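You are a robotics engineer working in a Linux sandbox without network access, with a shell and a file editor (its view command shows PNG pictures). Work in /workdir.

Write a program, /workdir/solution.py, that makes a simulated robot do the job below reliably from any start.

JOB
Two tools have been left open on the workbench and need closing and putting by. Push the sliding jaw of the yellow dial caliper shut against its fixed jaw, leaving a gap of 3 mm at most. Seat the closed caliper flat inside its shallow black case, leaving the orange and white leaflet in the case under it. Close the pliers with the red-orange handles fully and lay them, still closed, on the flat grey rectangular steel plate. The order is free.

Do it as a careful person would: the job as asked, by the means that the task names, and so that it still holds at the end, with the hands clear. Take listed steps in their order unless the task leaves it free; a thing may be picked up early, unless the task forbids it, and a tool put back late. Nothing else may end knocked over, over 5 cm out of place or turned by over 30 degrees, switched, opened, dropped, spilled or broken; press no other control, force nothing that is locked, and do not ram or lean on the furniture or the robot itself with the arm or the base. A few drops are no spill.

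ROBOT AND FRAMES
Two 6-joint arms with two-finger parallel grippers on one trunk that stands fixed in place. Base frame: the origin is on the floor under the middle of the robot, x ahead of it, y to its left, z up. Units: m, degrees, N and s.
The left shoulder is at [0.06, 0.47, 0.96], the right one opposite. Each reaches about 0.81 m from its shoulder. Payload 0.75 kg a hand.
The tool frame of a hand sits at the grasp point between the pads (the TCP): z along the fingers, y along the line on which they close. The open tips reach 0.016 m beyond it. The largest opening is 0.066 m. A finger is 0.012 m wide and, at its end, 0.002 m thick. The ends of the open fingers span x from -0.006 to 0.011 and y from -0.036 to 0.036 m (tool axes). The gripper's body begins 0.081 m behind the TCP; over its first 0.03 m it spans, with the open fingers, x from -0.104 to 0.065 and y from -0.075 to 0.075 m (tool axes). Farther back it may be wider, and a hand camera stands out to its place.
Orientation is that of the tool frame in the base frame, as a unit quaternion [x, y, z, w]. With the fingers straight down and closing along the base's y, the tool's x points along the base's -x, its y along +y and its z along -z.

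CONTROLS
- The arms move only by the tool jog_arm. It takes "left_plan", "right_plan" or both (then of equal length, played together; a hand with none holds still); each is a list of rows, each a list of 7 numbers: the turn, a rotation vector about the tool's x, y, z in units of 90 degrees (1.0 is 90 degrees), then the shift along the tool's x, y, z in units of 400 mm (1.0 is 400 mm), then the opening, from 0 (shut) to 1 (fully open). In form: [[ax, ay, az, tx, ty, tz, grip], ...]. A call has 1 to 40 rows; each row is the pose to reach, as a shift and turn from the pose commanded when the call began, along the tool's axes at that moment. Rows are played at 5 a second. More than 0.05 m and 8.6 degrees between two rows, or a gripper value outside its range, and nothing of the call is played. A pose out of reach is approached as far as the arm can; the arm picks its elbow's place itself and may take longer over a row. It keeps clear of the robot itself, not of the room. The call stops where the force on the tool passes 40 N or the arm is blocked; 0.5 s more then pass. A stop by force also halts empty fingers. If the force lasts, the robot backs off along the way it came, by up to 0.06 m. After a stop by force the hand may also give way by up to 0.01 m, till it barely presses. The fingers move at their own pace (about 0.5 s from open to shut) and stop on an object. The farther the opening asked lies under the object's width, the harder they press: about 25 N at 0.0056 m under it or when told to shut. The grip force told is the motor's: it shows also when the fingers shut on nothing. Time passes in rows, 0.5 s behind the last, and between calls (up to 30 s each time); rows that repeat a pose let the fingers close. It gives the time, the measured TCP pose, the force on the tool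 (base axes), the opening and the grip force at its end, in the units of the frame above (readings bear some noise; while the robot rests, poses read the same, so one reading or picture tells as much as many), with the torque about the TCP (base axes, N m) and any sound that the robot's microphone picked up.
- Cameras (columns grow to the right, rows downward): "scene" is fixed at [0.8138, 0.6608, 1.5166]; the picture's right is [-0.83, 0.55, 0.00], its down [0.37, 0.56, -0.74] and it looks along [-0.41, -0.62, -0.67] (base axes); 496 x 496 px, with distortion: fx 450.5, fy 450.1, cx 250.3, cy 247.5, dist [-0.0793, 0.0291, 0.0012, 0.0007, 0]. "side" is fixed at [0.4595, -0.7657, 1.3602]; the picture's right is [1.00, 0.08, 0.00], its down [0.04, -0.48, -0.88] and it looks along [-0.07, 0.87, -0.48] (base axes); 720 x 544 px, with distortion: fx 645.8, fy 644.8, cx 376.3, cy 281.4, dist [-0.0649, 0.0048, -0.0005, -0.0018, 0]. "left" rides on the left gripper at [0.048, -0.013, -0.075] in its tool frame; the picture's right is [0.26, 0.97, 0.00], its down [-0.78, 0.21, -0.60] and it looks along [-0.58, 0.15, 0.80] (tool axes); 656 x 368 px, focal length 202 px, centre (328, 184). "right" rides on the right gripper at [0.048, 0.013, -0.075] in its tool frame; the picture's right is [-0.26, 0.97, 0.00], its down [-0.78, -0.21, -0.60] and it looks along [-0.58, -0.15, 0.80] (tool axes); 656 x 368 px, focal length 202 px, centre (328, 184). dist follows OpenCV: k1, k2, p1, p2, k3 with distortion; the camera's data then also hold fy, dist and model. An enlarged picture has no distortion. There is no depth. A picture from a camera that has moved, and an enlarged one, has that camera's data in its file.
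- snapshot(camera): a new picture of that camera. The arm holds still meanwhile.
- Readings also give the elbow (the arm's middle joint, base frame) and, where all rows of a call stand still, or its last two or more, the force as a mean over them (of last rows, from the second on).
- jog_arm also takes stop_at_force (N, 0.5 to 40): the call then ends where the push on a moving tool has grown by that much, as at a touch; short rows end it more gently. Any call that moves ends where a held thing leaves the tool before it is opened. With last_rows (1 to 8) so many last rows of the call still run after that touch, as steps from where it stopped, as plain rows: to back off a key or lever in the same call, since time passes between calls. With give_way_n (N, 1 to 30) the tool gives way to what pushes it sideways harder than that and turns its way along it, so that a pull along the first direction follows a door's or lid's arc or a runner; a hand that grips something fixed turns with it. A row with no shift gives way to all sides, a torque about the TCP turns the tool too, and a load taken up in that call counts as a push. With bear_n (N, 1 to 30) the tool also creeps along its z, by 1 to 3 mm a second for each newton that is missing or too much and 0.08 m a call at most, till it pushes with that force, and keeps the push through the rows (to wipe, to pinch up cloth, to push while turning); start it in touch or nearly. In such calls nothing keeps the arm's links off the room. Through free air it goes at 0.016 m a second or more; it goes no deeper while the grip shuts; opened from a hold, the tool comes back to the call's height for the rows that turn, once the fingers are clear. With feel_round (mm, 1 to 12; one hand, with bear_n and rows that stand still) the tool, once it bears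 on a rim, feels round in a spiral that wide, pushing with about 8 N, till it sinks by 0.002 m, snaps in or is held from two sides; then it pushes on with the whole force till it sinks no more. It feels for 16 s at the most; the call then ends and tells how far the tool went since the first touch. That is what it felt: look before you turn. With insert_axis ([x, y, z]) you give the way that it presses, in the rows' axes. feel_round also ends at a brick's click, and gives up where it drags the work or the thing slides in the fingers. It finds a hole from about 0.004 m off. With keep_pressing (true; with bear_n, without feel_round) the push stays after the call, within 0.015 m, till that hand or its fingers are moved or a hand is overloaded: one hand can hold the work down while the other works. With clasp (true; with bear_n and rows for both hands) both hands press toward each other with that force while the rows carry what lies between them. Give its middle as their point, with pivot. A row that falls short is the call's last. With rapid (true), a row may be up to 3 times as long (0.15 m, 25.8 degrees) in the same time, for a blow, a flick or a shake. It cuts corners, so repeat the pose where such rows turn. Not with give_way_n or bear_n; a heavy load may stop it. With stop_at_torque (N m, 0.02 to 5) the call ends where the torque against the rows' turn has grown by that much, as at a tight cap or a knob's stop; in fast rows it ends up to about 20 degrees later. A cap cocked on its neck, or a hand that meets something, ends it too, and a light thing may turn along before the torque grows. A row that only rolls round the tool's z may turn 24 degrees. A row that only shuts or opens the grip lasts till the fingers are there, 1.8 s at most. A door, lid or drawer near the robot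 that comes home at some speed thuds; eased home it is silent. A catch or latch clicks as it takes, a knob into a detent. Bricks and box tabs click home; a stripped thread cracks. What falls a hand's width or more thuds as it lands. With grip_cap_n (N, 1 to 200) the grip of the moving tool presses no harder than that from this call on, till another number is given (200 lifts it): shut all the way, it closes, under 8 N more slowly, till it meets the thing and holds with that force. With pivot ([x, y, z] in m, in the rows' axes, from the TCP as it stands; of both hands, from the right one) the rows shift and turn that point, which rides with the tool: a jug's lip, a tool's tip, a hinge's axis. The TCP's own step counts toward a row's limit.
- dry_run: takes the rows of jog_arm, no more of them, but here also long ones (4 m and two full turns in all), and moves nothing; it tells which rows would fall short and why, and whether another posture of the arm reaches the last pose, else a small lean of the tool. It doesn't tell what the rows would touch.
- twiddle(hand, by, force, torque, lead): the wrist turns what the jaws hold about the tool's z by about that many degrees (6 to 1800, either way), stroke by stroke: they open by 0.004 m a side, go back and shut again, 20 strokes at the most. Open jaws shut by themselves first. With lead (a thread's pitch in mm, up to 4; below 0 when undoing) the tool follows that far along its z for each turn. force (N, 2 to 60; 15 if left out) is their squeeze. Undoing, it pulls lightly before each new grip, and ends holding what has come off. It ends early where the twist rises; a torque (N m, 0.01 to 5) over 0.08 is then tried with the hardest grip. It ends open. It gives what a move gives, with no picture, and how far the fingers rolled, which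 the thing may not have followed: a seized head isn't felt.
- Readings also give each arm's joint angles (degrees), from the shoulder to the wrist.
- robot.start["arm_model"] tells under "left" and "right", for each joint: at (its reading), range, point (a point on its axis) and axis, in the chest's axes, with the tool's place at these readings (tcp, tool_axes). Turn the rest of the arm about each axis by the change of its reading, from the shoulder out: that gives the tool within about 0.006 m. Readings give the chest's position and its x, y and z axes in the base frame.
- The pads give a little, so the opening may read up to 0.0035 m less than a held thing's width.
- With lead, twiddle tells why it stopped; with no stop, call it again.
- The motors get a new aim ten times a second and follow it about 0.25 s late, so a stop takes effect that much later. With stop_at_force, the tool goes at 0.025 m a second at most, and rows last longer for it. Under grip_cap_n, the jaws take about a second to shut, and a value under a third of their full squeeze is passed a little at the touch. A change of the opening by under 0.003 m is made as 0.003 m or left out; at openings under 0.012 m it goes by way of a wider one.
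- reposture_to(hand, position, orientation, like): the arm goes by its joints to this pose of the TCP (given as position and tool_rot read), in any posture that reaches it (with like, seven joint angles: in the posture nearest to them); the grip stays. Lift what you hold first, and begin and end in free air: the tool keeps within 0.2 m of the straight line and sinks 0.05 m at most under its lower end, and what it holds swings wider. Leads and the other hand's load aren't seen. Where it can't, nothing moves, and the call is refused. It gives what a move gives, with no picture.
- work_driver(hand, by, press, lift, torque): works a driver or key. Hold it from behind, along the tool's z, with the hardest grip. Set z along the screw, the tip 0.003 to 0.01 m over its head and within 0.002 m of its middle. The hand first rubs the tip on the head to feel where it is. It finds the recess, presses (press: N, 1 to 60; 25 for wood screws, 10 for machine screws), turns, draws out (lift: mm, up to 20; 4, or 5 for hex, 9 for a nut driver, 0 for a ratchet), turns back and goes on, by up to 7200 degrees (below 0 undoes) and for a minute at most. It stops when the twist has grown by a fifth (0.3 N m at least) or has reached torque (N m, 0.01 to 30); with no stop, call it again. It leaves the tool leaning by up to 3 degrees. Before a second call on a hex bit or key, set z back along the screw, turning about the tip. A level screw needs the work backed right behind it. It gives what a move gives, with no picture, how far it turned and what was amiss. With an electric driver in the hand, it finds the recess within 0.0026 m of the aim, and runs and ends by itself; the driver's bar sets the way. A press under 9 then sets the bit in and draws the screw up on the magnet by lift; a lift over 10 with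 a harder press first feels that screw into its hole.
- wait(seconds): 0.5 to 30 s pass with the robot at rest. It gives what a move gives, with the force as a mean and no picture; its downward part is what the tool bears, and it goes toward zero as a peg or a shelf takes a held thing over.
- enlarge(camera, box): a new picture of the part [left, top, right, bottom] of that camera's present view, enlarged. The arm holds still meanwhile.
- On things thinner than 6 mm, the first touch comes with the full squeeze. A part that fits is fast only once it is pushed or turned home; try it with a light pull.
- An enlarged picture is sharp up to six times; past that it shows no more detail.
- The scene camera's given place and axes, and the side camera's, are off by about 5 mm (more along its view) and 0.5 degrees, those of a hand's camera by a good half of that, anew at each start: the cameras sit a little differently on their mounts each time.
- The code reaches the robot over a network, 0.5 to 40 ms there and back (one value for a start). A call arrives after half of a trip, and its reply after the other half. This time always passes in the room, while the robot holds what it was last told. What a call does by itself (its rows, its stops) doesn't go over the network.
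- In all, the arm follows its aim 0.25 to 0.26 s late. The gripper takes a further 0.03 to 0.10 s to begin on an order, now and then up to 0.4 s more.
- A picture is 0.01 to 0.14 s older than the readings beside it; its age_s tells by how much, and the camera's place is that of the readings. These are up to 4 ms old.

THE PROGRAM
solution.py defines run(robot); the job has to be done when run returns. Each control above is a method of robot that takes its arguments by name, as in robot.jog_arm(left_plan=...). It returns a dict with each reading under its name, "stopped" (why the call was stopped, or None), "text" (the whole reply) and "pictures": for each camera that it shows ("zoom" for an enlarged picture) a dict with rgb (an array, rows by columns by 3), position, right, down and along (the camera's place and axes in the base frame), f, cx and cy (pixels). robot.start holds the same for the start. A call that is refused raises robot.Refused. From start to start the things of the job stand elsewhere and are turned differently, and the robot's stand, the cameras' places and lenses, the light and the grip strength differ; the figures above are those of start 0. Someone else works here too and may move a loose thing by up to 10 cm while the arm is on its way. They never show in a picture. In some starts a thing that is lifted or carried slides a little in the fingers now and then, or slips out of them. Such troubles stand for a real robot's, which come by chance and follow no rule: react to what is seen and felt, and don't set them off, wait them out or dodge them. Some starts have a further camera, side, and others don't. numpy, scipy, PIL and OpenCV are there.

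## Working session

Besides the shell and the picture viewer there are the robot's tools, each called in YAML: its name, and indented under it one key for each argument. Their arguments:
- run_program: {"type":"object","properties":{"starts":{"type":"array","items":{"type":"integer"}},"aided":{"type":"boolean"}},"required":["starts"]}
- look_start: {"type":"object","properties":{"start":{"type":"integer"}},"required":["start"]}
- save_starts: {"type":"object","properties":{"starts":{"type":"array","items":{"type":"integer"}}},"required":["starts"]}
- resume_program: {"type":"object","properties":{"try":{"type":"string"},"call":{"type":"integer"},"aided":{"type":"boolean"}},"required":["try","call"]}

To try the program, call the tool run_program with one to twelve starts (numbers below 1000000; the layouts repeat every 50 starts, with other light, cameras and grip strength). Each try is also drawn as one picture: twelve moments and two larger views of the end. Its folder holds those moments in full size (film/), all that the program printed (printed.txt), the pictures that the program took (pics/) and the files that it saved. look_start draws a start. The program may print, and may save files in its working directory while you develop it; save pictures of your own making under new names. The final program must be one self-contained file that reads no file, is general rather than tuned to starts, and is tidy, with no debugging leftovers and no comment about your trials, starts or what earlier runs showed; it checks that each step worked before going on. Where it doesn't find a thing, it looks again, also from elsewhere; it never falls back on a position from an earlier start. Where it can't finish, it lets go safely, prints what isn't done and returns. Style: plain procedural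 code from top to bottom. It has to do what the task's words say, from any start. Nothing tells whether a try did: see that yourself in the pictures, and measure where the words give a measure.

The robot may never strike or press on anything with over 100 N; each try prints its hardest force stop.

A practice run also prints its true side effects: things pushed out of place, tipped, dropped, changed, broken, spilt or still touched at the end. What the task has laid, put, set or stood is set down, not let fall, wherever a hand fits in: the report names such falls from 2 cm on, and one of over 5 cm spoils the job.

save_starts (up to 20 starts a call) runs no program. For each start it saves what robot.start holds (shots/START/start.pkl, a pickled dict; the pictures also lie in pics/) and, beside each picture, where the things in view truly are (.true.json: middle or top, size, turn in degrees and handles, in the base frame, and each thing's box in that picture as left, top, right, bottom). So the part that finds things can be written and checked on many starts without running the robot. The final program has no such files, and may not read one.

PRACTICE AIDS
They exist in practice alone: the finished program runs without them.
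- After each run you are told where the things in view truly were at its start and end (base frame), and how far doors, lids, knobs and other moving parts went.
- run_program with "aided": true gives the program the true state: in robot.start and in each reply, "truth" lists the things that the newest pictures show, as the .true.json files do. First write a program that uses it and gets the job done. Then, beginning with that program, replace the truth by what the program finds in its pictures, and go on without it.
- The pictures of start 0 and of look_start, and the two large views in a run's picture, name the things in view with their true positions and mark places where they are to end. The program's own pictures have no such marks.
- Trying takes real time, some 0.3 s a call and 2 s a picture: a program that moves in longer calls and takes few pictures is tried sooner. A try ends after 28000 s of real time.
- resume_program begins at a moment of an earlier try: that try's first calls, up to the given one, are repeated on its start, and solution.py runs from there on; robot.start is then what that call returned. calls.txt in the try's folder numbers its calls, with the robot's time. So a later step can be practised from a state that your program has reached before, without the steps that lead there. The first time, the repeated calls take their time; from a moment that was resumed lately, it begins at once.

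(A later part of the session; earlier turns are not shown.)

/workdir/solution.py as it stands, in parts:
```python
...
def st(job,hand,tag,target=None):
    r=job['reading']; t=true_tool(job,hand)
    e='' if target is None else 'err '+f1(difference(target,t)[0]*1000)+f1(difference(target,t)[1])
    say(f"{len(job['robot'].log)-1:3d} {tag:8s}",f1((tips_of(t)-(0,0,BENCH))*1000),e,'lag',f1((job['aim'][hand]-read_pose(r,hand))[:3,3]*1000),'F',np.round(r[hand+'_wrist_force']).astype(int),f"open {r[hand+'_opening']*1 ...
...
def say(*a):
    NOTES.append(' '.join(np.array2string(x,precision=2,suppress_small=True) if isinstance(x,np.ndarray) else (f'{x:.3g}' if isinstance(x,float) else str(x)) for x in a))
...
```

run_program:
  starts: [26,27,29,30,31,32,35,37,38,39]
  aided: true

```text
start 26: the program ran to its end; ended at 230 s after 194 calls; force stops 0; side effects: none; picture: runs/016_start26/film.png
truly, at the start (base frame, m): caliper slide middle [0.356, -0.217, 0.866], slid to 0.06 (shut 0.0, open 0.135); dial caliper middle [0.342, -0.228, 0.863], turned -91.0 degrees; caliper case top [0.439, -0.184, 0.864], turned -91.0 degrees; pliers handle middle [0.407, 0.247, 0.866], turned to 30.0 degrees (shut 0.0, open 32.0); pliers middle [0.382, 0.219, 0.866], turned -39.0 degrees; steel plate middle [0.709, 0.241, 0.863], turned 89.0 degrees; wire brush middle [0.556, 0.17, 0.88], turned -88.0 degrees; instruction leaflet middle [0.448, -0.151, 0.864], its own corners [[0.484, -0.215, 0.863], [0.487, -0.089, 0.864], [0.411, -0.088, 0.864], [0.409, -0.214, 0.865]], 100% lying open; caliper case middle [0.439, -0.184, 0.865], turned -91.0 degrees; big nut middle [0.35, 0.38, 0.864], turned -50.0 degrees; big nut middle [0.46, 0.385, 0.864],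 turned -90.0 degrees; big nut middle [0.442, 0.405, 0.864], turned -70.0 degrees; long bolt middle [0.392, 0.431, 0.865], turned 20.0 degrees; long bolt middle [0.498, 0.418, 0.865], turned -98.0 degrees; long bolt middle [0.447, 0.468, 0.865], turned -138.0 degrees; bracket bolt middle [0.657, 0.052, 0.882], turned to 0.0 degrees (shut 0.0, open 200.0)
truly, at the end (base frame, m): caliper slide middle [0.447, -0.114, 0.87], slid to 0.0003 (shut 0.0, open 0.135); dial caliper middle [0.432, -0.185, 0.868], turned -91.0 degrees; caliper case top [0.439, -0.185, 0.864], turned -91.0 degrees; pliers handle middle [0.711, 0.253, 0.872], turned to 0.0 degrees (shut 0.0, open 32.0); pliers middle [0.704, 0.238, 0.872], turned -56.0 degrees; steel plate middle [0.709, 0.241, 0.863], turned 89.0 degrees; big nut middle [0.35, 0.38, 0.864], turned -50.0 degrees; caliper case middle [0.439, -0.185, 0.865], turned -91.0 degrees; instruction leaflet middle [0.447, -0.153, 0.864], its own corners [[0.485, -0.216, 0.863], [0.486, -0.09, 0.864], [0.41, -0.089, 0.864], [0.409, -0.216, 0.865]], 100% lying open; long bolt middle [0.392, 0.431, 0.865], turned 20.0 degrees; big nut middle [0.442, 0.405, 0.864], turned -70.0 degrees; big nut middle [0.46, 0.385, 0.864], turned -90.0 degrees; vice screw bar middle [0.21, 0.6, 0.906], turned to 0.0 degrees (shut 0.0, open 200.0); vice jaw middle [0.285, 0.6, 0.93], slid to 0.0 (shut 0.0, open 0.08); long bolt middle [0.447, 0.468, 0.865], turned -138.0 degrees; long bolt middle [0.498, 0.418, 0.865], turned -98.0 degrees
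truly, parts that move: caliper slide slides from 0 (shut) to 135 (open) mm: 60 at the start, -0 to 60 on the way, 0.3 at the end; pliers handle turns from 0 (shut) to 32 (open) degrees: 30 at the start, -0 to 30 on the way, 0 at the end; bracket bolt turns from 0 (shut) to 200 (open) degrees: 0 at the start, 0 to 0 on the way, 0 at the end; vice jaw slides from 0 (shut) to 80 (open) mm: 0 at the start, 0 to 0 on the way, 0 at the end; dial needle turns from 0 (shut) to 360 (open) degrees: 2160 at the start, -0 to 2160 on the way, 11.8 at the end; vice screw bar turns from 0 (shut) to 200 (open) degrees: 0 at the start, 0 to 0 on the way, 0 at the end; started screw turns from 0 (shut) to 1656 (open) degrees: 0 at the start, 0 to 0 on the way, 0 at the end; started nail slides from 0 (shut) to 24 (open) mm: 0 at the start, 0 to 0 on the way, 0 at the end
The caliper: shut and set down on the case.
The pliers: shut and set down on the plate.

start 27: the program ran to its end; ended at 225 s after 192 calls; force stops 0; side effects: none; picture: runs/016_start27/film.png
truly, at the start (base frame, m): caliper slide middle [0.36, -0.132, 0.866], slid to 0.06 (shut 0.0, open 0.135); dial caliper middle [0.348, -0.146, 0.863], turned -82.0 degrees; caliper case top [0.494, -0.219, 0.864], turned -90.0 degrees; pliers handle middle [0.353, 0.259, 0.866], turned to 30.0 degrees (shut 0.0, open 32.0); pliers middle [0.39, 0.251, 0.866], turned 80.0 degrees; steel plate middle [0.692, 0.259, 0.863], turned 1.0 degrees; big nut middle [0.35, 0.38, 0.864], turned -50.0 degrees; big nut middle [0.46, 0.385, 0.864], turned -90.0 degrees; big nut middle [0.442, 0.405, 0.864], turned -70.0 degrees; long bolt middle [0.392, 0.431, 0.865], turned 20.0 degrees; wire brush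 middle [0.556, 0.17, 0.88], turned -88.0 degrees; long bolt middle [0.498, 0.418, 0.865], turned -98.0 degrees; instruction leaflet middle [0.502, -0.186, 0.864], its own corners [[0.54, -0.25, 0.864], [0.54, -0.123, 0.864], [0.464, -0.123, 0.864], [0.464, -0.249, 0.865]], 100% lying open; long bolt middle [0.447, 0.468, 0.865], turned -138.0 degrees; caliper case middle [0.494, -0.219, 0.865], turned -90.0 degrees; long bolt middle [0.532, 0.448, 0.865], turned -76.0 degrees
truly, at the end (base frame, m): caliper slide middle [0.504, -0.149, 0.87], slid to 0.0 (shut 0.0, open 0.135); dial caliper middle [0.491, -0.221, 0.868], turned -90.0 degrees; caliper case top [0.493, -0.22, 0.864], turned -90.0 degrees; pliers handle middle [0.689, 0.269, 0.872], turned to 0.0 degrees (shut 0.0, open 32.0); pliers middle [0.695, 0.253, 0.872], turned -15.0 degrees; steel plate middle [0.692, 0.259, 0.863], turned 1.0 degrees; big nut middle [0.35, 0.38, 0.864], turned -50.0 degrees; long bolt middle [0.392, 0.431, 0.865], turned 20.0 degrees; big nut middle [0.442, 0.405, 0.864], turned -70.0 degrees; big nut middle [0.46, 0.385, 0.864], turned -90.0 degrees; caliper case middle [0.493, -0.22, 0.865], turned -90.0 degrees; instruction leaflet middle [0.5, -0.187, 0.864], its own corners [[0.537, -0.25, 0.864], [0.538, -0.124, 0.864], [0.462, -0.124, 0.864], [0.461, -0.25, 0.865]], 100% lying open; vice screw bar middle [0.21, 0.6, 0.906], turned to 0.0 degrees (shut 0.0, open 200.0); vice jaw middle [0.285, 0.6, 0.93], slid to 0.0 (shut 0.0, open 0.08); long bolt middle [0.447, 0.468, 0.865], turned -138.0 degrees; wire brush middle [0.556, 0.17, 0.88], turned -88.0 degrees
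truly, parts that move: caliper slide slides from 0 (shut) to 135 (open) mm: 60 at the start, -0 to 60 on the way, 0 at the end; pliers handle turns from 0 (shut) to 32 (open) degrees: 30 at the start, -0 to 30 on the way, 0 at the end; vice screw bar turns from 0 (shut) to 200 (open) degrees: 0 at the start, 0 to 0 on the way, 0 at the end; vice jaw slides from 0 (shut) to 80 (open) mm: 0 at the start, 0 to 0 on the way, 0 at the end; dial needle turns from 0 (shut) to 360 (open) degrees: 2160 at the start, -0 to 2160 on the way, 0.3 at the end; bracket bolt turns from 0 (shut) to 200 (open) degrees: 0 at the start, 0 to 0 on the way, 0 at the end; ultrasonic bath timer knob turns from 0 (shut) to 270 (open) degrees: 0 at the start, 0 to 0 on the way, 0 at the end; started screw turns from 0 (shut) to 1656 (open) degrees: 0 at the start, 0 to 0 on the way, 0 at the end
The caliper: shut and set down on the case.
The pliers: shut and set down on the plate.

start 29: the program ran to its end; ended at 247 s after 214 calls; force stops 0; side effects: none; picture: runs/016_start29/film.png
truly, at the start (base frame, m): caliper slide middle [0.362, -0.199, 0.866], slid to 0.06 (shut 0.0, open 0.135); dial caliper middle [0.346, -0.208, 0.863], turned -100.0 degrees; caliper case top [0.494, -0.169, 0.864], turned -90.0 degrees; pliers handle middle [0.37, 0.181, 0.866], turned to 30.0 degrees (shut 0.0, open 32.0); pliers middle [0.399, 0.205, 0.866], turned 132.0 degrees; steel plate middle [0.674, 0.273, 0.863], turned -94.0 degrees; dial needle middle [0.367, -0.202, 0.873], turned to 2160.0 degrees (shut 0.0, open 360.0); wire brush middle [0.556, 0.22, 0.88], turned -88.0 degrees; big nut middle [0.35, 0.43, 0.864], turned -50.0 degrees; instruction leaflet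 middle [0.502, -0.136, 0.864], its own corners [[0.54, -0.2, 0.864], [0.54, -0.073, 0.864], [0.464, -0.073, 0.864], [0.464, -0.2, 0.865]], 100% lying open; caliper case middle [0.494, -0.169, 0.865], turned -90.0 degrees; big nut middle [0.46, 0.435, 0.864], turned -90.0 degrees; big nut middle [0.442, 0.455, 0.864], turned -70.0 degrees; long bolt middle [0.392, 0.481, 0.865], turned 20.0 degrees; long bolt middle [0.498, 0.468, 0.865], turned -98.0 degrees; bracket bolt middle [0.657, 0.102, 0.882], turned to 0.0 degrees (shut 0.0, open 200.0)
truly, at the end (base frame, m): caliper slide middle [0.483, -0.243, 0.87], slid to 0.0 (shut 0.0, open 0.135); dial caliper middle [0.496, -0.171, 0.867], turned 90.0 degrees; caliper case top [0.494, -0.169, 0.864], turned -90.0 degrees; pliers handle middle [0.663, 0.259, 0.872], turned to 0.0 degrees (shut 0.0, open 32.0); pliers middle [0.672, 0.273, 0.872], turned 116.0 degrees; steel plate middle [0.674, 0.273, 0.863], turned -94.0 degrees; big nut middle [0.35, 0.43, 0.864], turned -50.0 degrees; dial needle middle [0.477, -0.241, 0.877], turned to 0.7 degrees (shut 0.0, open 360.0); caliper case middle [0.494, -0.169, 0.865], turned -90.0 degrees; instruction leaflet middle [0.502, -0.136, 0.864], its own corners [[0.54, -0.2, 0.864], [0.54, -0.073, 0.864], [0.464, -0.073, 0.864], [0.464, -0.2, 0.865]], 100% lying open; long bolt middle [0.392, 0.481, 0.865], turned 20.0 degrees; big nut middle [0.442, 0.455, 0.864], turned -70.0 degrees; big nut middle [0.46, 0.435, 0.864], turned -90.0 degrees; wire brush middle [0.556, 0.22, 0.88], turned -88.0 degrees
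truly, parts that move: caliper slide slides from 0 (shut) to 135 (open) mm: 60 at the start, -0 to 60 on the way, 0 at the end; pliers handle turns from 0 (shut) to 32 (open) degrees: 30 at the start, -0 to 30 on the way, 0 at the end; dial needle turns from 0 (shut) to 360 (open) degrees: 2160 at the start, -0 to 2160 on the way, 0.7 at the end; bracket bolt turns from 0 (shut) to 200 (open) degrees: 0 at the start, 0 to 0 on the way, 0 at the end; started nail slides from 0 (shut) to 24 (open) mm: 0 at the start, 0 to 0 on the way, 0 at the end; ultrasonic bath timer knob turns from 0 (shut) to 270 (open) degrees: 0 at the start, 0 to 0 on the way, 0 at the end; started screw turns from 0 (shut) to 1656 (open) degrees: 0 at the start, 0 to 0 on the way, 0 at the end; parts scale tare button slides from 0 (shut) to 2 (open) mm: -0 at the start, -0 to -0 on the way, -0 at the end
The caliper: shut and set down on the case.
The pliers: shut and set down on the plate.

start 30: the program ran to its end; ended at 222 s after 181 calls; force stops 0; side effects: none; picture: runs/016_start30/film.png
truly, at the start (base frame, m): caliper slide middle [0.369, -0.129, 0.866], slid to 0.06 (shut 0.0, open 0.135); dial caliper middle [0.359, -0.144, 0.863], turned -75.0 degrees; caliper case top [0.494, -0.119, 0.864], turned -90.0 degrees; pliers handle middle [0.363, 0.147, 0.866], turned to 30.0 degrees (shut 0.0, open 32.0); pliers middle [0.325, 0.15, 0.866], turned -92.0 degrees; steel plate middle [0.67, 0.34, 0.863], turned -81.0 degrees; caliper case middle [0.494, -0.119, 0.865], turned -90.0 degrees; instruction leaflet middle [0.502, -0.086, 0.864], its own corners [[0.54, -0.15, 0.864], [0.54, -0.023, 0.864], [0.464, -0.023, 0.864], [0.464, -0.15, 0.865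]], 100% lying open; wire brush middle [0.556, 0.27, 0.88], turned -88.0 degrees; hammer middle [0.598, -0.09, 0.876], turned -93.0 degrees; big nut middle [0.35, 0.48, 0.864], turned -50.0 degrees; big nut middle [0.46, 0.485, 0.864], turned -90.0 degrees; bracket bolt middle [0.657, 0.152, 0.882], turned to 0.0 degrees (shut 0.0, open 200.0); big nut middle [0.442, 0.505, 0.864], turned -70.0 degrees; long bolt middle [0.392, 0.531, 0.865], turned 20.0 degrees; clamp bracket middle [0.665, 0.15, 0.885], turned -107.0 degrees
truly, at the end (base frame, m): caliper slide middle [0.482, -0.187, 0.87], slid to 0.0001 (shut 0.0, open 0.135); dial caliper middle [0.497, -0.116, 0.867], turned 88.0 degrees; caliper case top [0.493, -0.12, 0.864], turned -92.0 degrees; pliers handle middle [0.673, 0.352, 0.872], turned to 0.0 degrees (shut 0.0, open 32.0); pliers middle [0.668, 0.336, 0.872], turned -51.0 degrees; steel plate middle [0.669, 0.339, 0.863], turned -81.0 degrees; big nut middle [0.35, 0.48, 0.864], turned -50.0 degrees; caliper case middle [0.493, -0.12, 0.865], turned -92.0 degrees; instruction leaflet middle [0.502, -0.087, 0.864], its own corners [[0.538, -0.151, 0.864], [0.541, -0.025, 0.864], [0.465, -0.023, 0.864], [0.462, -0.149, 0.865]], 100% lying open; long bolt middle [0.392, 0.531, 0.865], turned 20.0 degrees
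truly, parts that move: caliper slide slides from 0 (shut) to 135 (open) mm: 60 at the start, -0 to 60 on the way, 0.1 at the end; pliers handle turns from 0 (shut) to 32 (open) degrees: 30 at the start, -0 to 30 on the way, 0 at the end; bracket bolt turns from 0 (shut) to 200 (open) degrees: 0 at the start, 0 to 0 on the way, 0 at the end; started screw turns from 0 (shut) to 1656 (open) degrees: 0 at the start, 0 to 0 on the way, 0 at the end; dial needle turns from 0 (shut) to 360 (open) degrees: 2160 at the start, -0 to 2160 on the way, 4.3 at the end; started nail slides from 0 (shut) to 24 (open) mm: 0 at the start, 0 to 0 on the way, 0 at the end; ultrasonic bath power button slides from 0 (shut) to 2 (open) mm: -0 at the start, -0 to -0 on the way, -0 at the end; ultrasonic bath timer knob turns from 0 (shut) to 270 (open) degrees: 0 at the start, 0 to 0 on the way, 0 at the end
The caliper: shut and set down on the case.
The pliers: shut and set down on the plate.

start 31: the program ran to its end; ended at 230 s after 199 calls; force stops 0; side effects: none; picture: runs/016_start31/film.png
truly, at the start (base frame, m): caliper slide middle [0.291, -0.014, 0.866], slid to 0.06 (shut 0.0, open 0.135); dial caliper middle [0.304, -0.002, 0.863], turned 92.0 degrees; caliper case top [0.426, -0.208, 0.864], turned -91.0 degrees; pliers handle middle [0.266, 0.254, 0.866], turned to 29.9 degrees (shut 0.0, open 32.0); pliers middle [0.285, 0.222, 0.866], turned 34.0 degrees; steel plate middle [0.629, 0.276, 0.863], turned 93.0 degrees; instruction leaflet middle [0.434, -0.175, 0.864], its own corners [[0.472, -0.238, 0.863], [0.473, -0.112, 0.864], [0.397, -0.111, 0.864], [0.396, -0.238, 0.865]], 100% lying open; caliper case middle [0.426, -0.208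, 0.865], turned -91.0 degrees; big nut middle [0.3, 0.43, 0.864], turned -50.0 degrees; big nut middle [0.41, 0.435, 0.864], turned -90.0 degrees; wire brush middle [0.506, 0.22, 0.88], turned -88.0 degrees; big nut middle [0.392, 0.455, 0.864], turned -70.0 degrees; long bolt middle [0.342, 0.481, 0.865], turned 20.0 degrees; long bolt middle [0.448, 0.468, 0.865], turned -98.0 degrees; hammer middle [0.548, -0.14, 0.876], turned -93.0 degrees; long bolt middle [0.397, 0.518, 0.865], turned -138.0 degrees
truly, at the end (base frame, m): caliper slide middle [0.411, -0.281, 0.87], slid to 0.0 (shut 0.0, open 0.135); dial caliper middle [0.426, -0.209, 0.867], turned 88.0 degrees; caliper case top [0.423, -0.21, 0.864], turned -92.0 degrees; pliers handle middle [0.636, 0.286, 0.872], turned to 0.0 degrees (shut 0.0, open 32.0); pliers middle [0.628, 0.27, 0.872], turned -57.0 degrees; steel plate middle [0.629, 0.276, 0.863], turned 93.0 degrees; big nut middle [0.3, 0.43, 0.864], turned -50.0 degrees; caliper case middle [0.423, -0.21, 0.865], turned -92.0 degrees; instruction leaflet middle [0.432, -0.177, 0.864], its own corners [[0.468, -0.241, 0.863], [0.471, -0.115, 0.864], [0.396, -0.113, 0.864], [0.392, -0.239, 0.865]], 100% lying open; long bolt middle [0.342, 0.481, 0.865], turned 20.0 degrees; big nut middle [0.41, 0.435, 0.864], turned -90.0 degrees; wire brush middle [0.506, 0.22, 0.88], turned -88.0 degrees; big nut middle [0.392, 0.455, 0.864], turned -70.0 degrees; hammer middle [0.548, -0.14, 0.876], turned -93.0 degrees; long bolt middle [0.448, 0.468, 0.865], turned -98.0 degrees; long bolt middle [0.397, 0.518, 0.865], turned -138.0 degrees
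truly, parts that move: caliper slide slides from 0 (shut) to 135 (open) mm: 60 at the start, -0 to 64.7 on the way, 0 at the end; pliers handle turns from 0 (shut) to 32 (open) degrees: 29.9 at the start, -0 to 29.9 on the way, 0 at the end; bracket bolt turns from 0 (shut) to 200 (open) degrees: 0 at the start, 0 to 0 on the way, 0 at the end; dial needle turns from 0 (shut) to 360 (open) degrees: 2160 at the start, -0 to 2328.7 on the way, 0 at the end; left workbench drawer slides from 0 (shut) to 544 (open) mm: 0 at the start, 0 to 0 on the way, 0 at the end; ultrasonic bath timer knob turns from 0 (shut) to 270 (open) degrees: 0 at the start, 0 to 0 on the way, 0 at the end; ultrasonic bath power button slides from 0 (shut) to 2 (open) mm: -0 at the start, -0 to -0 on the way, -0 at the end; parts scale tare button slides from 0 (shut) to 2 (open) mm: -0 at the start, -0 to -0 on the way, -0 at the end
The caliper: shut and set down on the case.
The pliers: shut and set down on the plate.

start 32: the program ran to its end; ended at 233 s after 208 calls; force stops 0; side effects: none; picture: runs/016_start32/film.png
truly, at the start (base frame, m): caliper slide middle [0.408, -0.177, 0.866], slid to 0.06 (shut 0.0, open 0.135); dial caliper middle [0.394, -0.188, 0.863], turned -93.0 degrees; caliper case top [0.494, -0.119, 0.864], turned -90.0 degrees; pliers handle middle [0.353, 0.324, 0.866], turned to 30.0 degrees (shut 0.0, open 32.0); pliers middle [0.316, 0.33, 0.866], turned -97.0 degrees; steel plate middle [0.681, 0.325, 0.863], turned -127.0 degrees; instruction leaflet middle [0.502, -0.086, 0.864], its own corners [[0.54, -0.15, 0.864], [0.54, -0.023, 0.864], [0.464, -0.023, 0.864], [0.464, -0.149, 0.865]], 100% lying open; caliper case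 middle [0.494, -0.119, 0.865], turned -90.0 degrees; wire brush middle [0.556, 0.27, 0.88], turned -88.0 degrees; big nut middle [0.35, 0.48, 0.864], turned -50.0 degrees; big nut middle [0.46, 0.485, 0.864], turned -90.0 degrees; big nut middle [0.442, 0.505, 0.864], turned -70.0 degrees; long bolt middle [0.392, 0.531, 0.865], turned 20.0 degrees; hammer middle [0.598, -0.09, 0.876], turned -93.0 degrees; long bolt middle [0.498, 0.518, 0.865], turned -98.0 degrees; bracket bolt middle [0.657, 0.152, 0.882], turned to 0.0 degrees (shut 0.0, open 200.0)
truly, at the end (base frame, m): caliper slide middle [0.485, -0.19, 0.87], slid to 0.0009 (shut 0.0, open 0.135); dial caliper middle [0.5, -0.119, 0.867], turned 88.0 degrees; caliper case top [0.491, -0.12, 0.864], turned -91.0 degrees; pliers handle middle [0.694, 0.321, 0.872], turned to 0.0 degrees (shut 0.0, open 32.0); pliers middle [0.68, 0.331, 0.872], turned -157.0 degrees; steel plate middle [0.681, 0.325, 0.863], turned -127.0 degrees; big nut middle [0.35, 0.48, 0.864], turned -50.0 degrees; caliper case middle [0.491, -0.12, 0.865], turned -91.0 degrees; instruction leaflet middle [0.5, -0.087, 0.864], its own corners [[0.537, -0.151, 0.864], [0.538, -0.024, 0.864], [0.462, -0.023, 0.864], [0.461, -0.15, 0.865]], 100% lying open; wire brush middle [0.556, 0.27, 0.88], turned -88.0 degrees; long bolt middle [0.392, 0.531, 0.865], turned 20.0 degrees
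truly, parts that move: caliper slide slides from 0 (shut) to 135 (open) mm: 60 at the start, 0.2 to 60 on the way, 0.9 at the end; pliers handle turns from 0 (shut) to 32 (open) degrees: 30 at the start, -0 to 30 on the way, 0 at the end; bracket bolt turns from 0 (shut) to 200 (open) degrees: 0 at the start, 0 to 0 on the way, 0 at the end; started nail slides from 0 (shut) to 24 (open) mm: 0 at the start, 0 to 0 on the way, 0 at the end; started screw turns from 0 (shut) to 1656 (open) degrees: 0 at the start, 0 to 0 on the way, 0 at the end; dial needle turns from 0 (shut) to 360 (open) degrees: 2160 at the start, 6.9 to 2160 on the way, 31 at the end; ultrasonic bath timer knob turns from 0 (shut) to 270 (open) degrees: 0 at the start, 0 to 0 on the way, 0 at the end; parts scale tare button slides from 0 (shut) to 2 (open) mm: -0 at the start, -0 to -0 on the way, -0 at the end
The caliper: shut and set down on the case.
The pliers: shut and set down on the plate.

start 35: the program ran to its end; ended at 210 s after 180 calls; force stops 0; side effects: none; picture: runs/016_start35/film.png
truly, at the start (base frame, m): caliper slide middle [0.389, -0.017, 0.866], slid to 0.06 (shut 0.0, open 0.135); dial caliper middle [0.405, -0.009, 0.863], turned 73.0 degrees; caliper case top [0.544, -0.119, 0.864], turned -90.0 degrees; pliers handle middle [0.454, 0.265, 0.866], turned to 30.0 degrees (shut 0.0, open 32.0); pliers middle [0.432, 0.234, 0.866], turned -33.0 degrees; steel plate middle [0.699, 0.308, 0.863], turned -88.0 degrees; dial needle middle [0.384, -0.014, 0.873], turned to 2160.0 degrees (shut 0.0, open 360.0); big nut middle [0.4, 0.48, 0.864], turned -50.0 degrees; long bolt middle [0.441, 0.531, 0.865], turned 20.0 degrees; big nut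 middle [0.51, 0.485, 0.864], turned -90.0 degrees; big nut middle [0.492, 0.505, 0.864], turned -70.0 degrees; long bolt middle [0.548, 0.518, 0.865], turned -98.0 degrees; caliper case middle [0.544, -0.119, 0.865], turned -90.0 degrees; instruction leaflet middle [0.552, -0.086, 0.864], its own corners [[0.59, -0.149, 0.864], [0.59, -0.023, 0.864], [0.514, -0.023, 0.864], [0.514, -0.149, 0.865]], 100% lying open; long bolt middle [0.497, 0.568, 0.865], turned -138.0 degrees; wire brush middle [0.606, 0.27, 0.88], turned -88.0 degrees
truly, at the end (base frame, m): caliper slide middle [0.53, -0.19, 0.87], slid to 0.0 (shut 0.0, open 0.135); dial caliper middle [0.544, -0.119, 0.867], turned 89.0 degrees; caliper case top [0.54, -0.121, 0.864], turned -91.0 degrees; pliers handle middle [0.7, 0.319, 0.872], turned to 0.0 degrees (shut 0.0, open 32.0); pliers middle [0.694, 0.302, 0.872], turned -50.0 degrees; steel plate middle [0.699, 0.308, 0.863], turned -87.0 degrees; big nut middle [0.4, 0.48, 0.864], turned -50.0 degrees
truly, parts that move: caliper slide slides from 0 (shut) to 135 (open) mm: 60 at the start, -0 to 64.2 on the way, 0 at the end; pliers handle turns from 0 (shut) to 32 (open) degrees: 30 at the start, -0 to 30 on the way, 0 at the end; dial needle turns from 0 (shut) to 360 (open) degrees: 2160 at the start, -0 to 2309.8 on the way, 0 at the end; bracket bolt turns from 0 (shut) to 200 (open) degrees: 0 at the start, 0 to 0 on the way, 0 at the end; left workbench drawer slides from 0 (shut) to 544 (open) mm: 0 at the start, 0 to 0 on the way, 0 at the end; started nail slides from 0 (shut) to 24 (open) mm: 0 at the start, 0 to 0 on the way, 0 at the end; started screw turns from 0 (shut) to 1656 (open) degrees: 0 at the start, 0 to 0 on the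 way, 0 at the end; right workbench drawer slides from 0 (shut) to 544 (open) mm: 0 at the start, 0 to 0 on the way, 0 at the end
The caliper: shut and set down on the case.
The pliers: shut and set down on the plate.

start 37: the program ran to its end; ended at 229 s after 192 calls; force stops 0; side effects: none; picture: runs/016_start37/film.png
truly, at the start (base frame, m): caliper slide middle [0.411, 0.081, 0.866], slid to 0.06 (shut 0.0, open 0.135); dial caliper middle [0.428, 0.083, 0.863], turned 57.0 degrees; caliper case top [0.471, -0.177, 0.864], turned -90.0 degrees; pliers handle middle [0.436, 0.304, 0.866], turned to 30.0 degrees (shut 0.0, open 32.0); pliers middle [0.467, 0.281, 0.866], turned 56.0 degrees; steel plate middle [0.667, 0.352, 0.863], turned 87.0 degrees; big nut middle [0.46, 0.485, 0.864], turned -90.0 degrees; big nut middle [0.442, 0.505, 0.864], turned -70.0 degrees; big nut middle [0.35, 0.48, 0.864], turned -50.0 degrees; wire brush middle [0.556, 0.27, 0.88], turned -88.0 degrees; long bolt middle [0.498, 0.518, 0.865], turned -98.0 degrees; long bolt middle [0.392, 0.531, 0.865], turned 20.0 degrees; long bolt middle [0.447, 0.568, 0.865], turned -138.0 degrees; long bolt middle [0.532, 0.548, 0.865], turned -76.0 degrees; sprocket middle [0.6, 0.51, 0.868], turned -90.0 degrees; instruction leaflet middle [0.479, -0.144, 0.864], its own corners [[0.517, -0.207, 0.863], [0.516, -0.081, 0.864], [0.44, -0.081, 0.864], [0.441, -0.207, 0.865]], 100% lying open
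truly, at the end (base frame, m): caliper slide middle [0.464, -0.249, 0.87], slid to 0.0 (shut 0.0, open 0.135); dial caliper middle [0.477, -0.177, 0.867], turned 91.0 degrees; caliper case top [0.471, -0.178, 0.864], turned -90.0 degrees; pliers handle middle [0.673, 0.362, 0.872], turned to 0.0 degrees (shut 0.0, open 32.0); pliers middle [0.665, 0.347, 0.872], turned -63.0 degrees; steel plate middle [0.667, 0.352, 0.863], turned 87.0 degrees; caliper case middle [0.471, -0.178, 0.865], turned -90.0 degrees; instruction leaflet middle [0.478, -0.144, 0.864], its own corners [[0.517, -0.207, 0.863], [0.516, -0.081, 0.864], [0.44, -0.081, 0.864], [0.441, -0.208, 0.865]], 100% lying open; big nut middle [0.35, 0.48, 0.864], turned -50.0 degrees; long bolt middle [0.392, 0.531, 0.865], turned 20.0 degrees
truly, parts that move: caliper slide slides from 0 (shut) to 135 (open) mm: 60 at the start, -0 to 62.5 on the way, 0 at the end; pliers handle turns from 0 (shut) to 32 (open) degrees: 30 at the start, -0 to 30 on the way, 0 at the end; bracket bolt turns from 0 (shut) to 200 (open) degrees: 0 at the start, 0 to 0 on the way, 0 at the end; started nail slides from 0 (shut) to 24 (open) mm: 0 at the start, 0 to 0 on the way, 0 at the end; dial needle turns from 0 (shut) to 360 (open) degrees: 2160 at the start, -0 to 2249 on the way, 1.3 at the end; ultrasonic bath power button slides from 0 (shut) to 2 (open) mm: -0 at the start, -0 to -0 on the way, -0 at the end; ultrasonic bath timer knob turns from 0 (shut) to 270 (open) degrees: 0 at the start, 0 to 0 on the way, 0 at the end; started screw turns from 0 (shut) to 1656 (open) degrees: 0 at the start, 0 to 0 on the way, 0 at the end
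The caliper: shut and set down on the case.
The pliers: shut and set down on the plate.

start 38: the program ran to its end; ended at 202 s after 174 calls; force stops 0; side effects: none; picture: runs/016_start38/film.png
truly, at the start (base frame, m): caliper slide middle [0.327, -0.185, 0.866], slid to 0.06 (shut 0.0, open 0.135); dial caliper middle [0.314, -0.197, 0.863], turned -88.0 degrees; caliper case top [0.444, -0.119, 0.864], turned -90.0 degrees; pliers handle middle [0.32, 0.162, 0.866], turned to 30.0 degrees (shut 0.0, open 32.0); pliers middle [0.289, 0.14, 0.866], turned -52.0 degrees; steel plate middle [0.643, 0.337, 0.863], turned 70.0 degrees; dial needle middle [0.333, -0.186, 0.873], turned to 2160.0 degrees (shut 0.0, open 360.0); caliper case middle [0.444, -0.119, 0.865], turned -90.0 degrees; instruction leaflet middle [0.452, -0.086, 0.864], its own corners [[0.49, -0.149, 0.864], [0.49, -0.023, 0.864], [0.414, -0.023, 0.864], [0.414, -0.15, 0.865]], 100% lying open; wire brush middle [0.506, 0.27, 0.88], turned -88.0 degrees; hammer middle [0.548, -0.09, 0.876], turned -93.0 degrees; big nut middle [0.3, 0.48, 0.864], turned -50.0 degrees; bracket bolt middle [0.607, 0.152, 0.882], turned to 0.0 degrees (shut 0.0, open 200.0); big nut middle [0.41, 0.485, 0.864], turned -90.0 degrees; big nut middle [0.392, 0.505, 0.864], turned -70.0 degrees; clamp bracket middle [0.615, 0.15, 0.885], turned -107.0 degrees
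truly, at the end (base frame, m): caliper slide middle [0.453, -0.048, 0.87], slid to 0.0 (shut 0.0, open 0.135); dial caliper middle [0.44, -0.12, 0.868], turned -89.0 degrees; caliper case top [0.444, -0.119, 0.864], turned -90.0 degrees; pliers handle middle [0.633, 0.338, 0.872], turned to 0.0 degrees (shut 0.0, open 32.0); pliers middle [0.649, 0.332, 0.872], turned 38.0 degrees; steel plate middle [0.643, 0.337, 0.863], turned 70.0 degrees; caliper case middle [0.444, -0.119, 0.865], turned -90.0 degrees; big nut middle [0.3, 0.48, 0.864], turned -50.0 degrees; instruction leaflet middle [0.451, -0.086, 0.864], its own corners [[0.488, -0.15, 0.864], [0.49, -0.024, 0.864], [0.414, -0.023, 0.864], [0.412, -0.149, 0.865]], 100% lying open; wire brush middle [0.506, 0.27, 0.88], turned -88.0 degrees; long bolt middle [0.342, 0.531, 0.865], turned 20.0 degrees; big nut middle [0.41, 0.485, 0.864], turned -90.0 degrees; big nut middle [0.392, 0.505, 0.864], turned -70.0 degrees; hammer middle [0.548, -0.09, 0.876], turned -93.0 degrees
truly, parts that move: caliper slide slides from 0 (shut) to 135 (open) mm: 60 at the start, -0 to 60 on the way, 0 at the end; pliers handle turns from 0 (shut) to 32 (open) degrees: 30 at the start, -0 to 30 on the way, 0 at the end; dial needle turns from 0 (shut) to 360 (open) degrees: 2160 at the start, -0 to 2160 on the way, 0 at the end; bracket bolt turns from 0 (shut) to 200 (open) degrees: 0 at the start, 0 to 0 on the way, 0 at the end; started screw turns from 0 (shut) to 1656 (open) degrees: 0 at the start, 0 to 0 on the way, 0 at the end; started nail slides from 0 (shut) to 24 (open) mm: 0 at the start, 0 to 0 on the way, 0 at the end; ultrasonic bath timer knob turns from 0 (shut) to 270 (open) degrees: 0 at the start, 0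 to 0 on the way, 0 at the end; ultrasonic bath power button slides from 0 (shut) to 2 (open) mm: -0 at the start, -0 to -0 on the way, -0 at the end
The caliper: shut and set down on the case.
The pliers: shut and set down on the plate.

start 39: the program ran to its end; ended at 216 s after 194 calls; force stops 0; side effects: none; picture: runs/016_start39/film.png
truly, at the start (base frame, m): caliper slide middle [0.277, -0.176, 0.866], slid to 0.06 (shut 0.0, open 0.135); dial caliper middle [0.265, -0.19, 0.863], turned -82.0 degrees; caliper case top [0.444, -0.169, 0.864], turned -90.0 degrees; pliers handle middle [0.348, 0.132, 0.866], turned to 30.0 degrees (shut 0.0, open 32.0); pliers middle [0.31, 0.133, 0.866], turned -89.0 degrees; steel plate middle [0.624, 0.319, 0.863], turned -5.0 degrees; wire brush middle [0.506, 0.22, 0.88], turned -88.0 degrees; instruction leaflet middle [0.452, -0.136, 0.864], its own corners [[0.49, -0.199, 0.864], [0.49, -0.073, 0.864], [0.414, -0.073, 0.864], [0.414, -0.2, 0.865]], 100% lying open; caliper case middle [0.444, -0.169, 0.865], turned -90.0 degrees; big nut middle [0.3, 0.43, 0.864], turned -50.0 degrees; big nut middle [0.41, 0.435, 0.864], turned -90.0 degrees; bracket bolt middle [0.607, 0.102, 0.882], turned to 0.0 degrees (shut 0.0, open 200.0); big nut middle [0.392, 0.455, 0.864], turned -70.0 degrees; clamp bracket middle [0.615, 0.1, 0.885], turned -107.0 degrees; long bolt middle [0.342, 0.481, 0.865], turned 20.0 degrees; hammer middle [0.548, -0.14, 0.876], turned -93.0 degrees
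truly, at the end (base frame, m): caliper slide middle [0.456, -0.098, 0.87], slid to 0.0 (shut 0.0, open 0.135); dial caliper middle [0.443, -0.17, 0.868], turned -90.0 degrees; caliper case top [0.444, -0.169, 0.864], turned -90.0 degrees; pliers handle middle [0.623, 0.331, 0.872], turned to 0.0 degrees (shut 0.0, open 32.0); pliers middle [0.624, 0.313, 0.872], turned -30.0 degrees; steel plate middle [0.624, 0.318, 0.863], turned -5.0 degrees; big nut middle [0.3, 0.43, 0.864], turned -50.0 degrees; caliper case middle [0.444, -0.169, 0.865], turned -90.0 degrees; instruction leaflet middle [0.451, -0.135, 0.864], its own corners [[0.488, -0.199, 0.864], [0.489, -0.073, 0.864], [0.413, -0.072, 0.864], [0.412, -0.198, 0.865]], 100% lying open; long bolt middle [0.342, 0.481, 0.865], turned 20.0 degrees; big nut middle [0.41, 0.435, 0.864], turned -90.0 degrees; big nut middle [0.392, 0.455, 0.864], turned -70.0 degrees; wire brush middle [0.506, 0.22, 0.88], turned -88.0 degrees; hammer middle [0.548, -0.14, 0.876], turned -93.0 degrees; long bolt middle [0.448, 0.468, 0.865], turned -98.0 degrees
truly, parts that move: caliper slide slides from 0 (shut) to 135 (open) mm: 60 at the start, -0 to 60 on the way, 0 at the end; pliers handle turns from 0 (shut) to 32 (open) degrees: 30 at the start, -0 to 30 on the way, 0 at the end; bracket bolt turns from 0 (shut) to 200 (open) degrees: 0 at the start, 0 to 0 on the way, 0 at the end; started nail slides from 0 (shut) to 24 (open) mm: 0 at the start, 0 to 0 on the way, 0 at the end; started screw turns from 0 (shut) to 1656 (open) degrees: 0 at the start, 0 to 0 on the way, 0 at the end; dial needle turns from 0 (shut) to 360 (open) degrees: 2160 at the start, -0 to 2160 on the way, 0 at the end; ultrasonic bath timer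 knob turns from 0 (shut) to 270 (open) degrees: 0 at the start, 0 to 0 on the way, 0 at the end; ultrasonic bath power button slides from 0 (shut) to 2 (open) mm: -0 at the start, -0 to -0 on the way, -0 at the end
The caliper: shut and set down on the case.
The pliers: shut and set down on the plate.
```

```bash
cd /workdir && python rs.py 016 && grep -h calibrated runs/016*/notes.txt | sort | uniq -c && grep -n "say(\|st(job\|tt(job\|show(" src/[a-y]_*.py | wc -l && grep -n "say(\|[^a-z_]st(job\|tt(job\|show(" src/[a-y]_*.py
```

```text
016_start26 195 plans ['0.0133 right (180, 10)', '0.0168 right (180, 10)', '2.39 left (0, 36)'] doubt 2 else 0 notlaid 0 grips ['36.6', '35.0'] tilt 3 over ['-5.34', '-1.45'] moved []
016_start27 193 plans ['0.136 right (180, 15)', '0.133 right (180, 15)', '0.992 left (0, 30)'] doubt 1 else 0 notlaid 0 grips ['36.5', '35.2'] tilt 5 over ['-5.73', '-2.6'] moved []
016_start29 215 plans ['0.344 right (180, 20)', '0.339 right (180, 10)', '1.58 left (180, 30)'] doubt 2 else 0 notlaid 0 grips ['36.7', '41.2', '36.3'] tilt 3 over ['-2.57', '-5.76'] moved []
016_start30 182 plans ['0.356 right (0, 5)', '0.909 left (0, 24)'] doubt 0 else 0 notlaid 0 grips ['36.6', '34.7'] tilt 4 over ['-4.85', '-7.54'] moved []
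016_start31 200 plans ['0.00921 right (0, 10)', '0.295 right (0, 20)', '0.595 left (0, 21)'] doubt 1 else 0 notlaid 0 grips ['36.6', '35.0'] tilt 3 over ['-5.51', '-8.35'] moved ['caliper case 4mm -1d']
016_start32 209 plans ['0.384 right (0, 5)', '1.03 left (180, 30)'] doubt 1 else 1 notlaid 0 grips ['36.6', '41.2', '36.6'] tilt 9 over ['-2.94', '-6.55'] moved ['caliper case 3mm -1d']
016_start35 181 plans ['0.208 right (0, 15)', '1.47 left (0, 30)'] doubt 0 else 0 notlaid 0 grips ['36.5', '35.0'] tilt 3 over ['-4.76', '-1.48'] moved ['caliper case 4mm -1d']
016_start37 193 plans ['0.879 right (0, 30)', '0.521 right (0, 25)', '1.16 left (0, 27)'] doubt 1 else 0 notlaid 0 grips ['36.5', '34.9'] tilt 4 over ['-5.07', '-7.27'] moved []
016_start38 175 plans ['0.289 right (180, 20)', '0.789 left (0, 21)'] doubt 0 else 0 notlaid 0 grips ['36.5', '35.6'] tilt 3 over ['-4.97', '-8.6'] moved []
016_start39 195 plans ['0.0972 right (180, 15)', '0.34 left (0, 18)'] doubt 0 else 0 notlaid 0 grips ['36.7', '42.5', '35.4'] tilt 5 over ['-5.34', '-7.3'] moved []
     10 calibrated left True 4
     10 calibrated right True 4
27
src/e_move.py:129:        st(job, hand, '  sink', target)
src/f_look.py:87:    for f in fits: say('   cand', name, f['score'], show(f))
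src/f_look.py:98:            say('find', name, show(thing)); tt(job, name)
src/f_look.py:132:        say('calibrated', hand, mounted, job['fixes'][hand])
src/h_work.py:38:        say('doubt', name, show(thing))
src/h_work.py:40:    say('close', name, show(thing)); tt(job, name)
src/h_work.py:50:    say('held', name, show(thing)); tt(job, name)
src/h_work.py:61:    say('target', show(target)); tt(job, name)
src/h_work.py:65:        say('elsewhere', show(elsewhere))
src/h_work.py:81:            go_to(job, hand, raised(grip_pose(name, thing, grip), height)); st(job, hand, 'hover')
src/h_work.py:89:    surface = sink(job, hand, down, (-3 if thing.get("propped") else -10) * MM); st(job, hand, 'touched', down)
src/h_work.py:98:            steer_to(job, hand, raised(down, surface + 5 * MM), gain=0.5); st(job, hand, '  up', down)
src/h_work.py:101:    st(job, hand, 'gripped', down)
src/h_work.py:110:        set_opening(job, hand, np.clip(job["reading"][hand + "_opening"] + 0.012, 0.048, FULL_OPENING), 4); st(job, hand, 'opened')
src/h_work.py:113:    shift_by(job, hand, (-ahead[0], -ahead[1], max(-ahead[2], 0)), 5 * MM); st(job, hand, 'relaxed')
src/h_work.py:114:    rise_to(job, hand, height_of(job, hand) + 0.025, 5 * MM); st(job, hand, 'risen')
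src/h_work.py:123:        shift_by(job, hand, -along * (gap + 5 * MM), 5 * MM); st(job, hand, 'slid')
src/h_work.py:155:        rise_to(job, hand, CARRY_HEIGHT, 0.01); st(job, hand, 'lifted')
src/h_work.py:164:            steer_to(job, hand, on_way_down(hand, pose), 0.02); st(job, hand, 'carry', pose)
src/h_work.py:189:            above = sink(job, hand, tool, down_to); st(job, hand, 'sunk', tool)
src/h_work.py:192:            say('overhang', overhang(name, thing, job["seen"][TARGET[name]]) * 1000)
src/h_work.py:204:    if thing is None: say('NOT LAID', is_loaded(job, hand), job['reading']['stopped'])
src/h_work.py:233:    say('plan', plan['cost'], plan['hand'], plan['grip'], show({'pose': plan['goal'], 'gap': 0}))
src/h_work.py:252:    say('state', name, overhang(name, laid if laid and alike(laid, thing, name) else thing, job["seen"][TARGET[name]]) * 1000, job["faults"][name])
```

View /workdir/runs/016_start32/film.png

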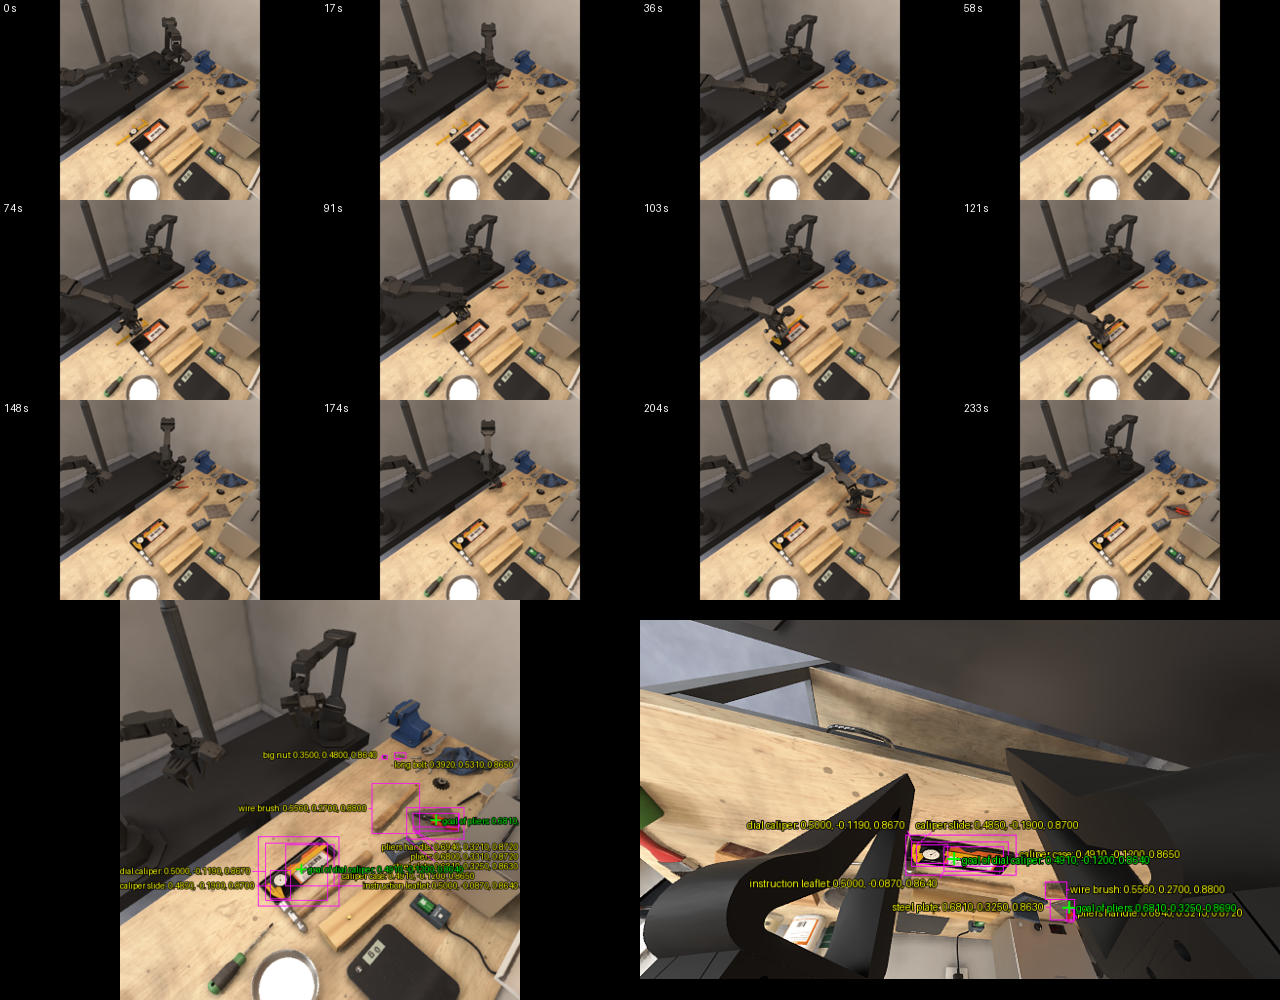

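```bash
cd /workdir && cat > strip.py <<'EOF'
"""Build the final solution.py from src/, without the debugging calls."""
import glob, re, ast
text = ''.join(open(f).read() for f in sorted(glob.glob('src/[a-y]_*.py')))
out = []
for line in text.split('\n'):
    s = line.strip()
    if s.startswith(('say(', 'st(job', 'for f in fits: say(', "if thing is None: say(")):
        continue
    out.append(re.sub(r'; (st|tt)\(job.*$', '', line))
text = '\n'.join(out).rstrip('\n') + '\n'
tree = ast.parse(text)
open('final.py', 'w').write(text)
defined = [n.name for n in tree.body if isinstance(n, ast.FunctionDef)]
for n in tree.body:
    if isinstance(n, ast.Assign):
        defined += [x.id for t in n.targets for x in ast.walk(t) if isinstance(x, ast.Name)]
used = {x.id for x in ast.walk(tree) if isinstance(x, ast.Name) and isinstance(x.ctx, ast.Load)}
print('unused:', [d for d in defined if d not in used])
print('debug left:', [w for w in ('say', 'st', 'tt', 'show', 'tr', 'f1') if w in used], 'truth' in text)
for fn in ast.walk(tree):
    if isinstance(fn, ast.FunctionDef):
        stores = {x.id for x in ast.walk(fn) if isinstance(x, ast.Name) and isinstance(x.ctx, ast.Store)} | {a.arg for a in fn.args.args}
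        loads = {x.id for x in ast.walk(fn) if isinstance(x, ast.Name) and isinstance(x.ctx, ast.Load)}
        if stores - loads - {'_'}: print('unused local', fn.name, stores - loads - {'_'})
for i, line in enumerate(text.split('\n'), 1):
    if len(line) > 120: print('long', i, len(line), line.strip()[:70])
print(len(text.split('\n')), 'lines')
EOF
python strip.py
```

```text
unused: ['run']
debug left: [] False
long 372 121 """Fit a thing that lies as guessed or, if `loose`, at any height and 
long 806 121 return [make_view(picture, true_scene_pose(job, job["errors"]), arm_sh
long 829 121 if target and np.all(np.abs(transform(np.linalg.inv(target["pose"]) @ 
long 968 123 goals = sorted([(pose, cost + abs(wrapped(heading(pose[:, 0]) - yaw)) 
long 1137 121 for pose in poses_between(hand, true_tool(job, hand), raised(target, B
long 1263 122 print(f"Not done with the {name}: {fault}." if fault else f"The {name}
1264 lines
```

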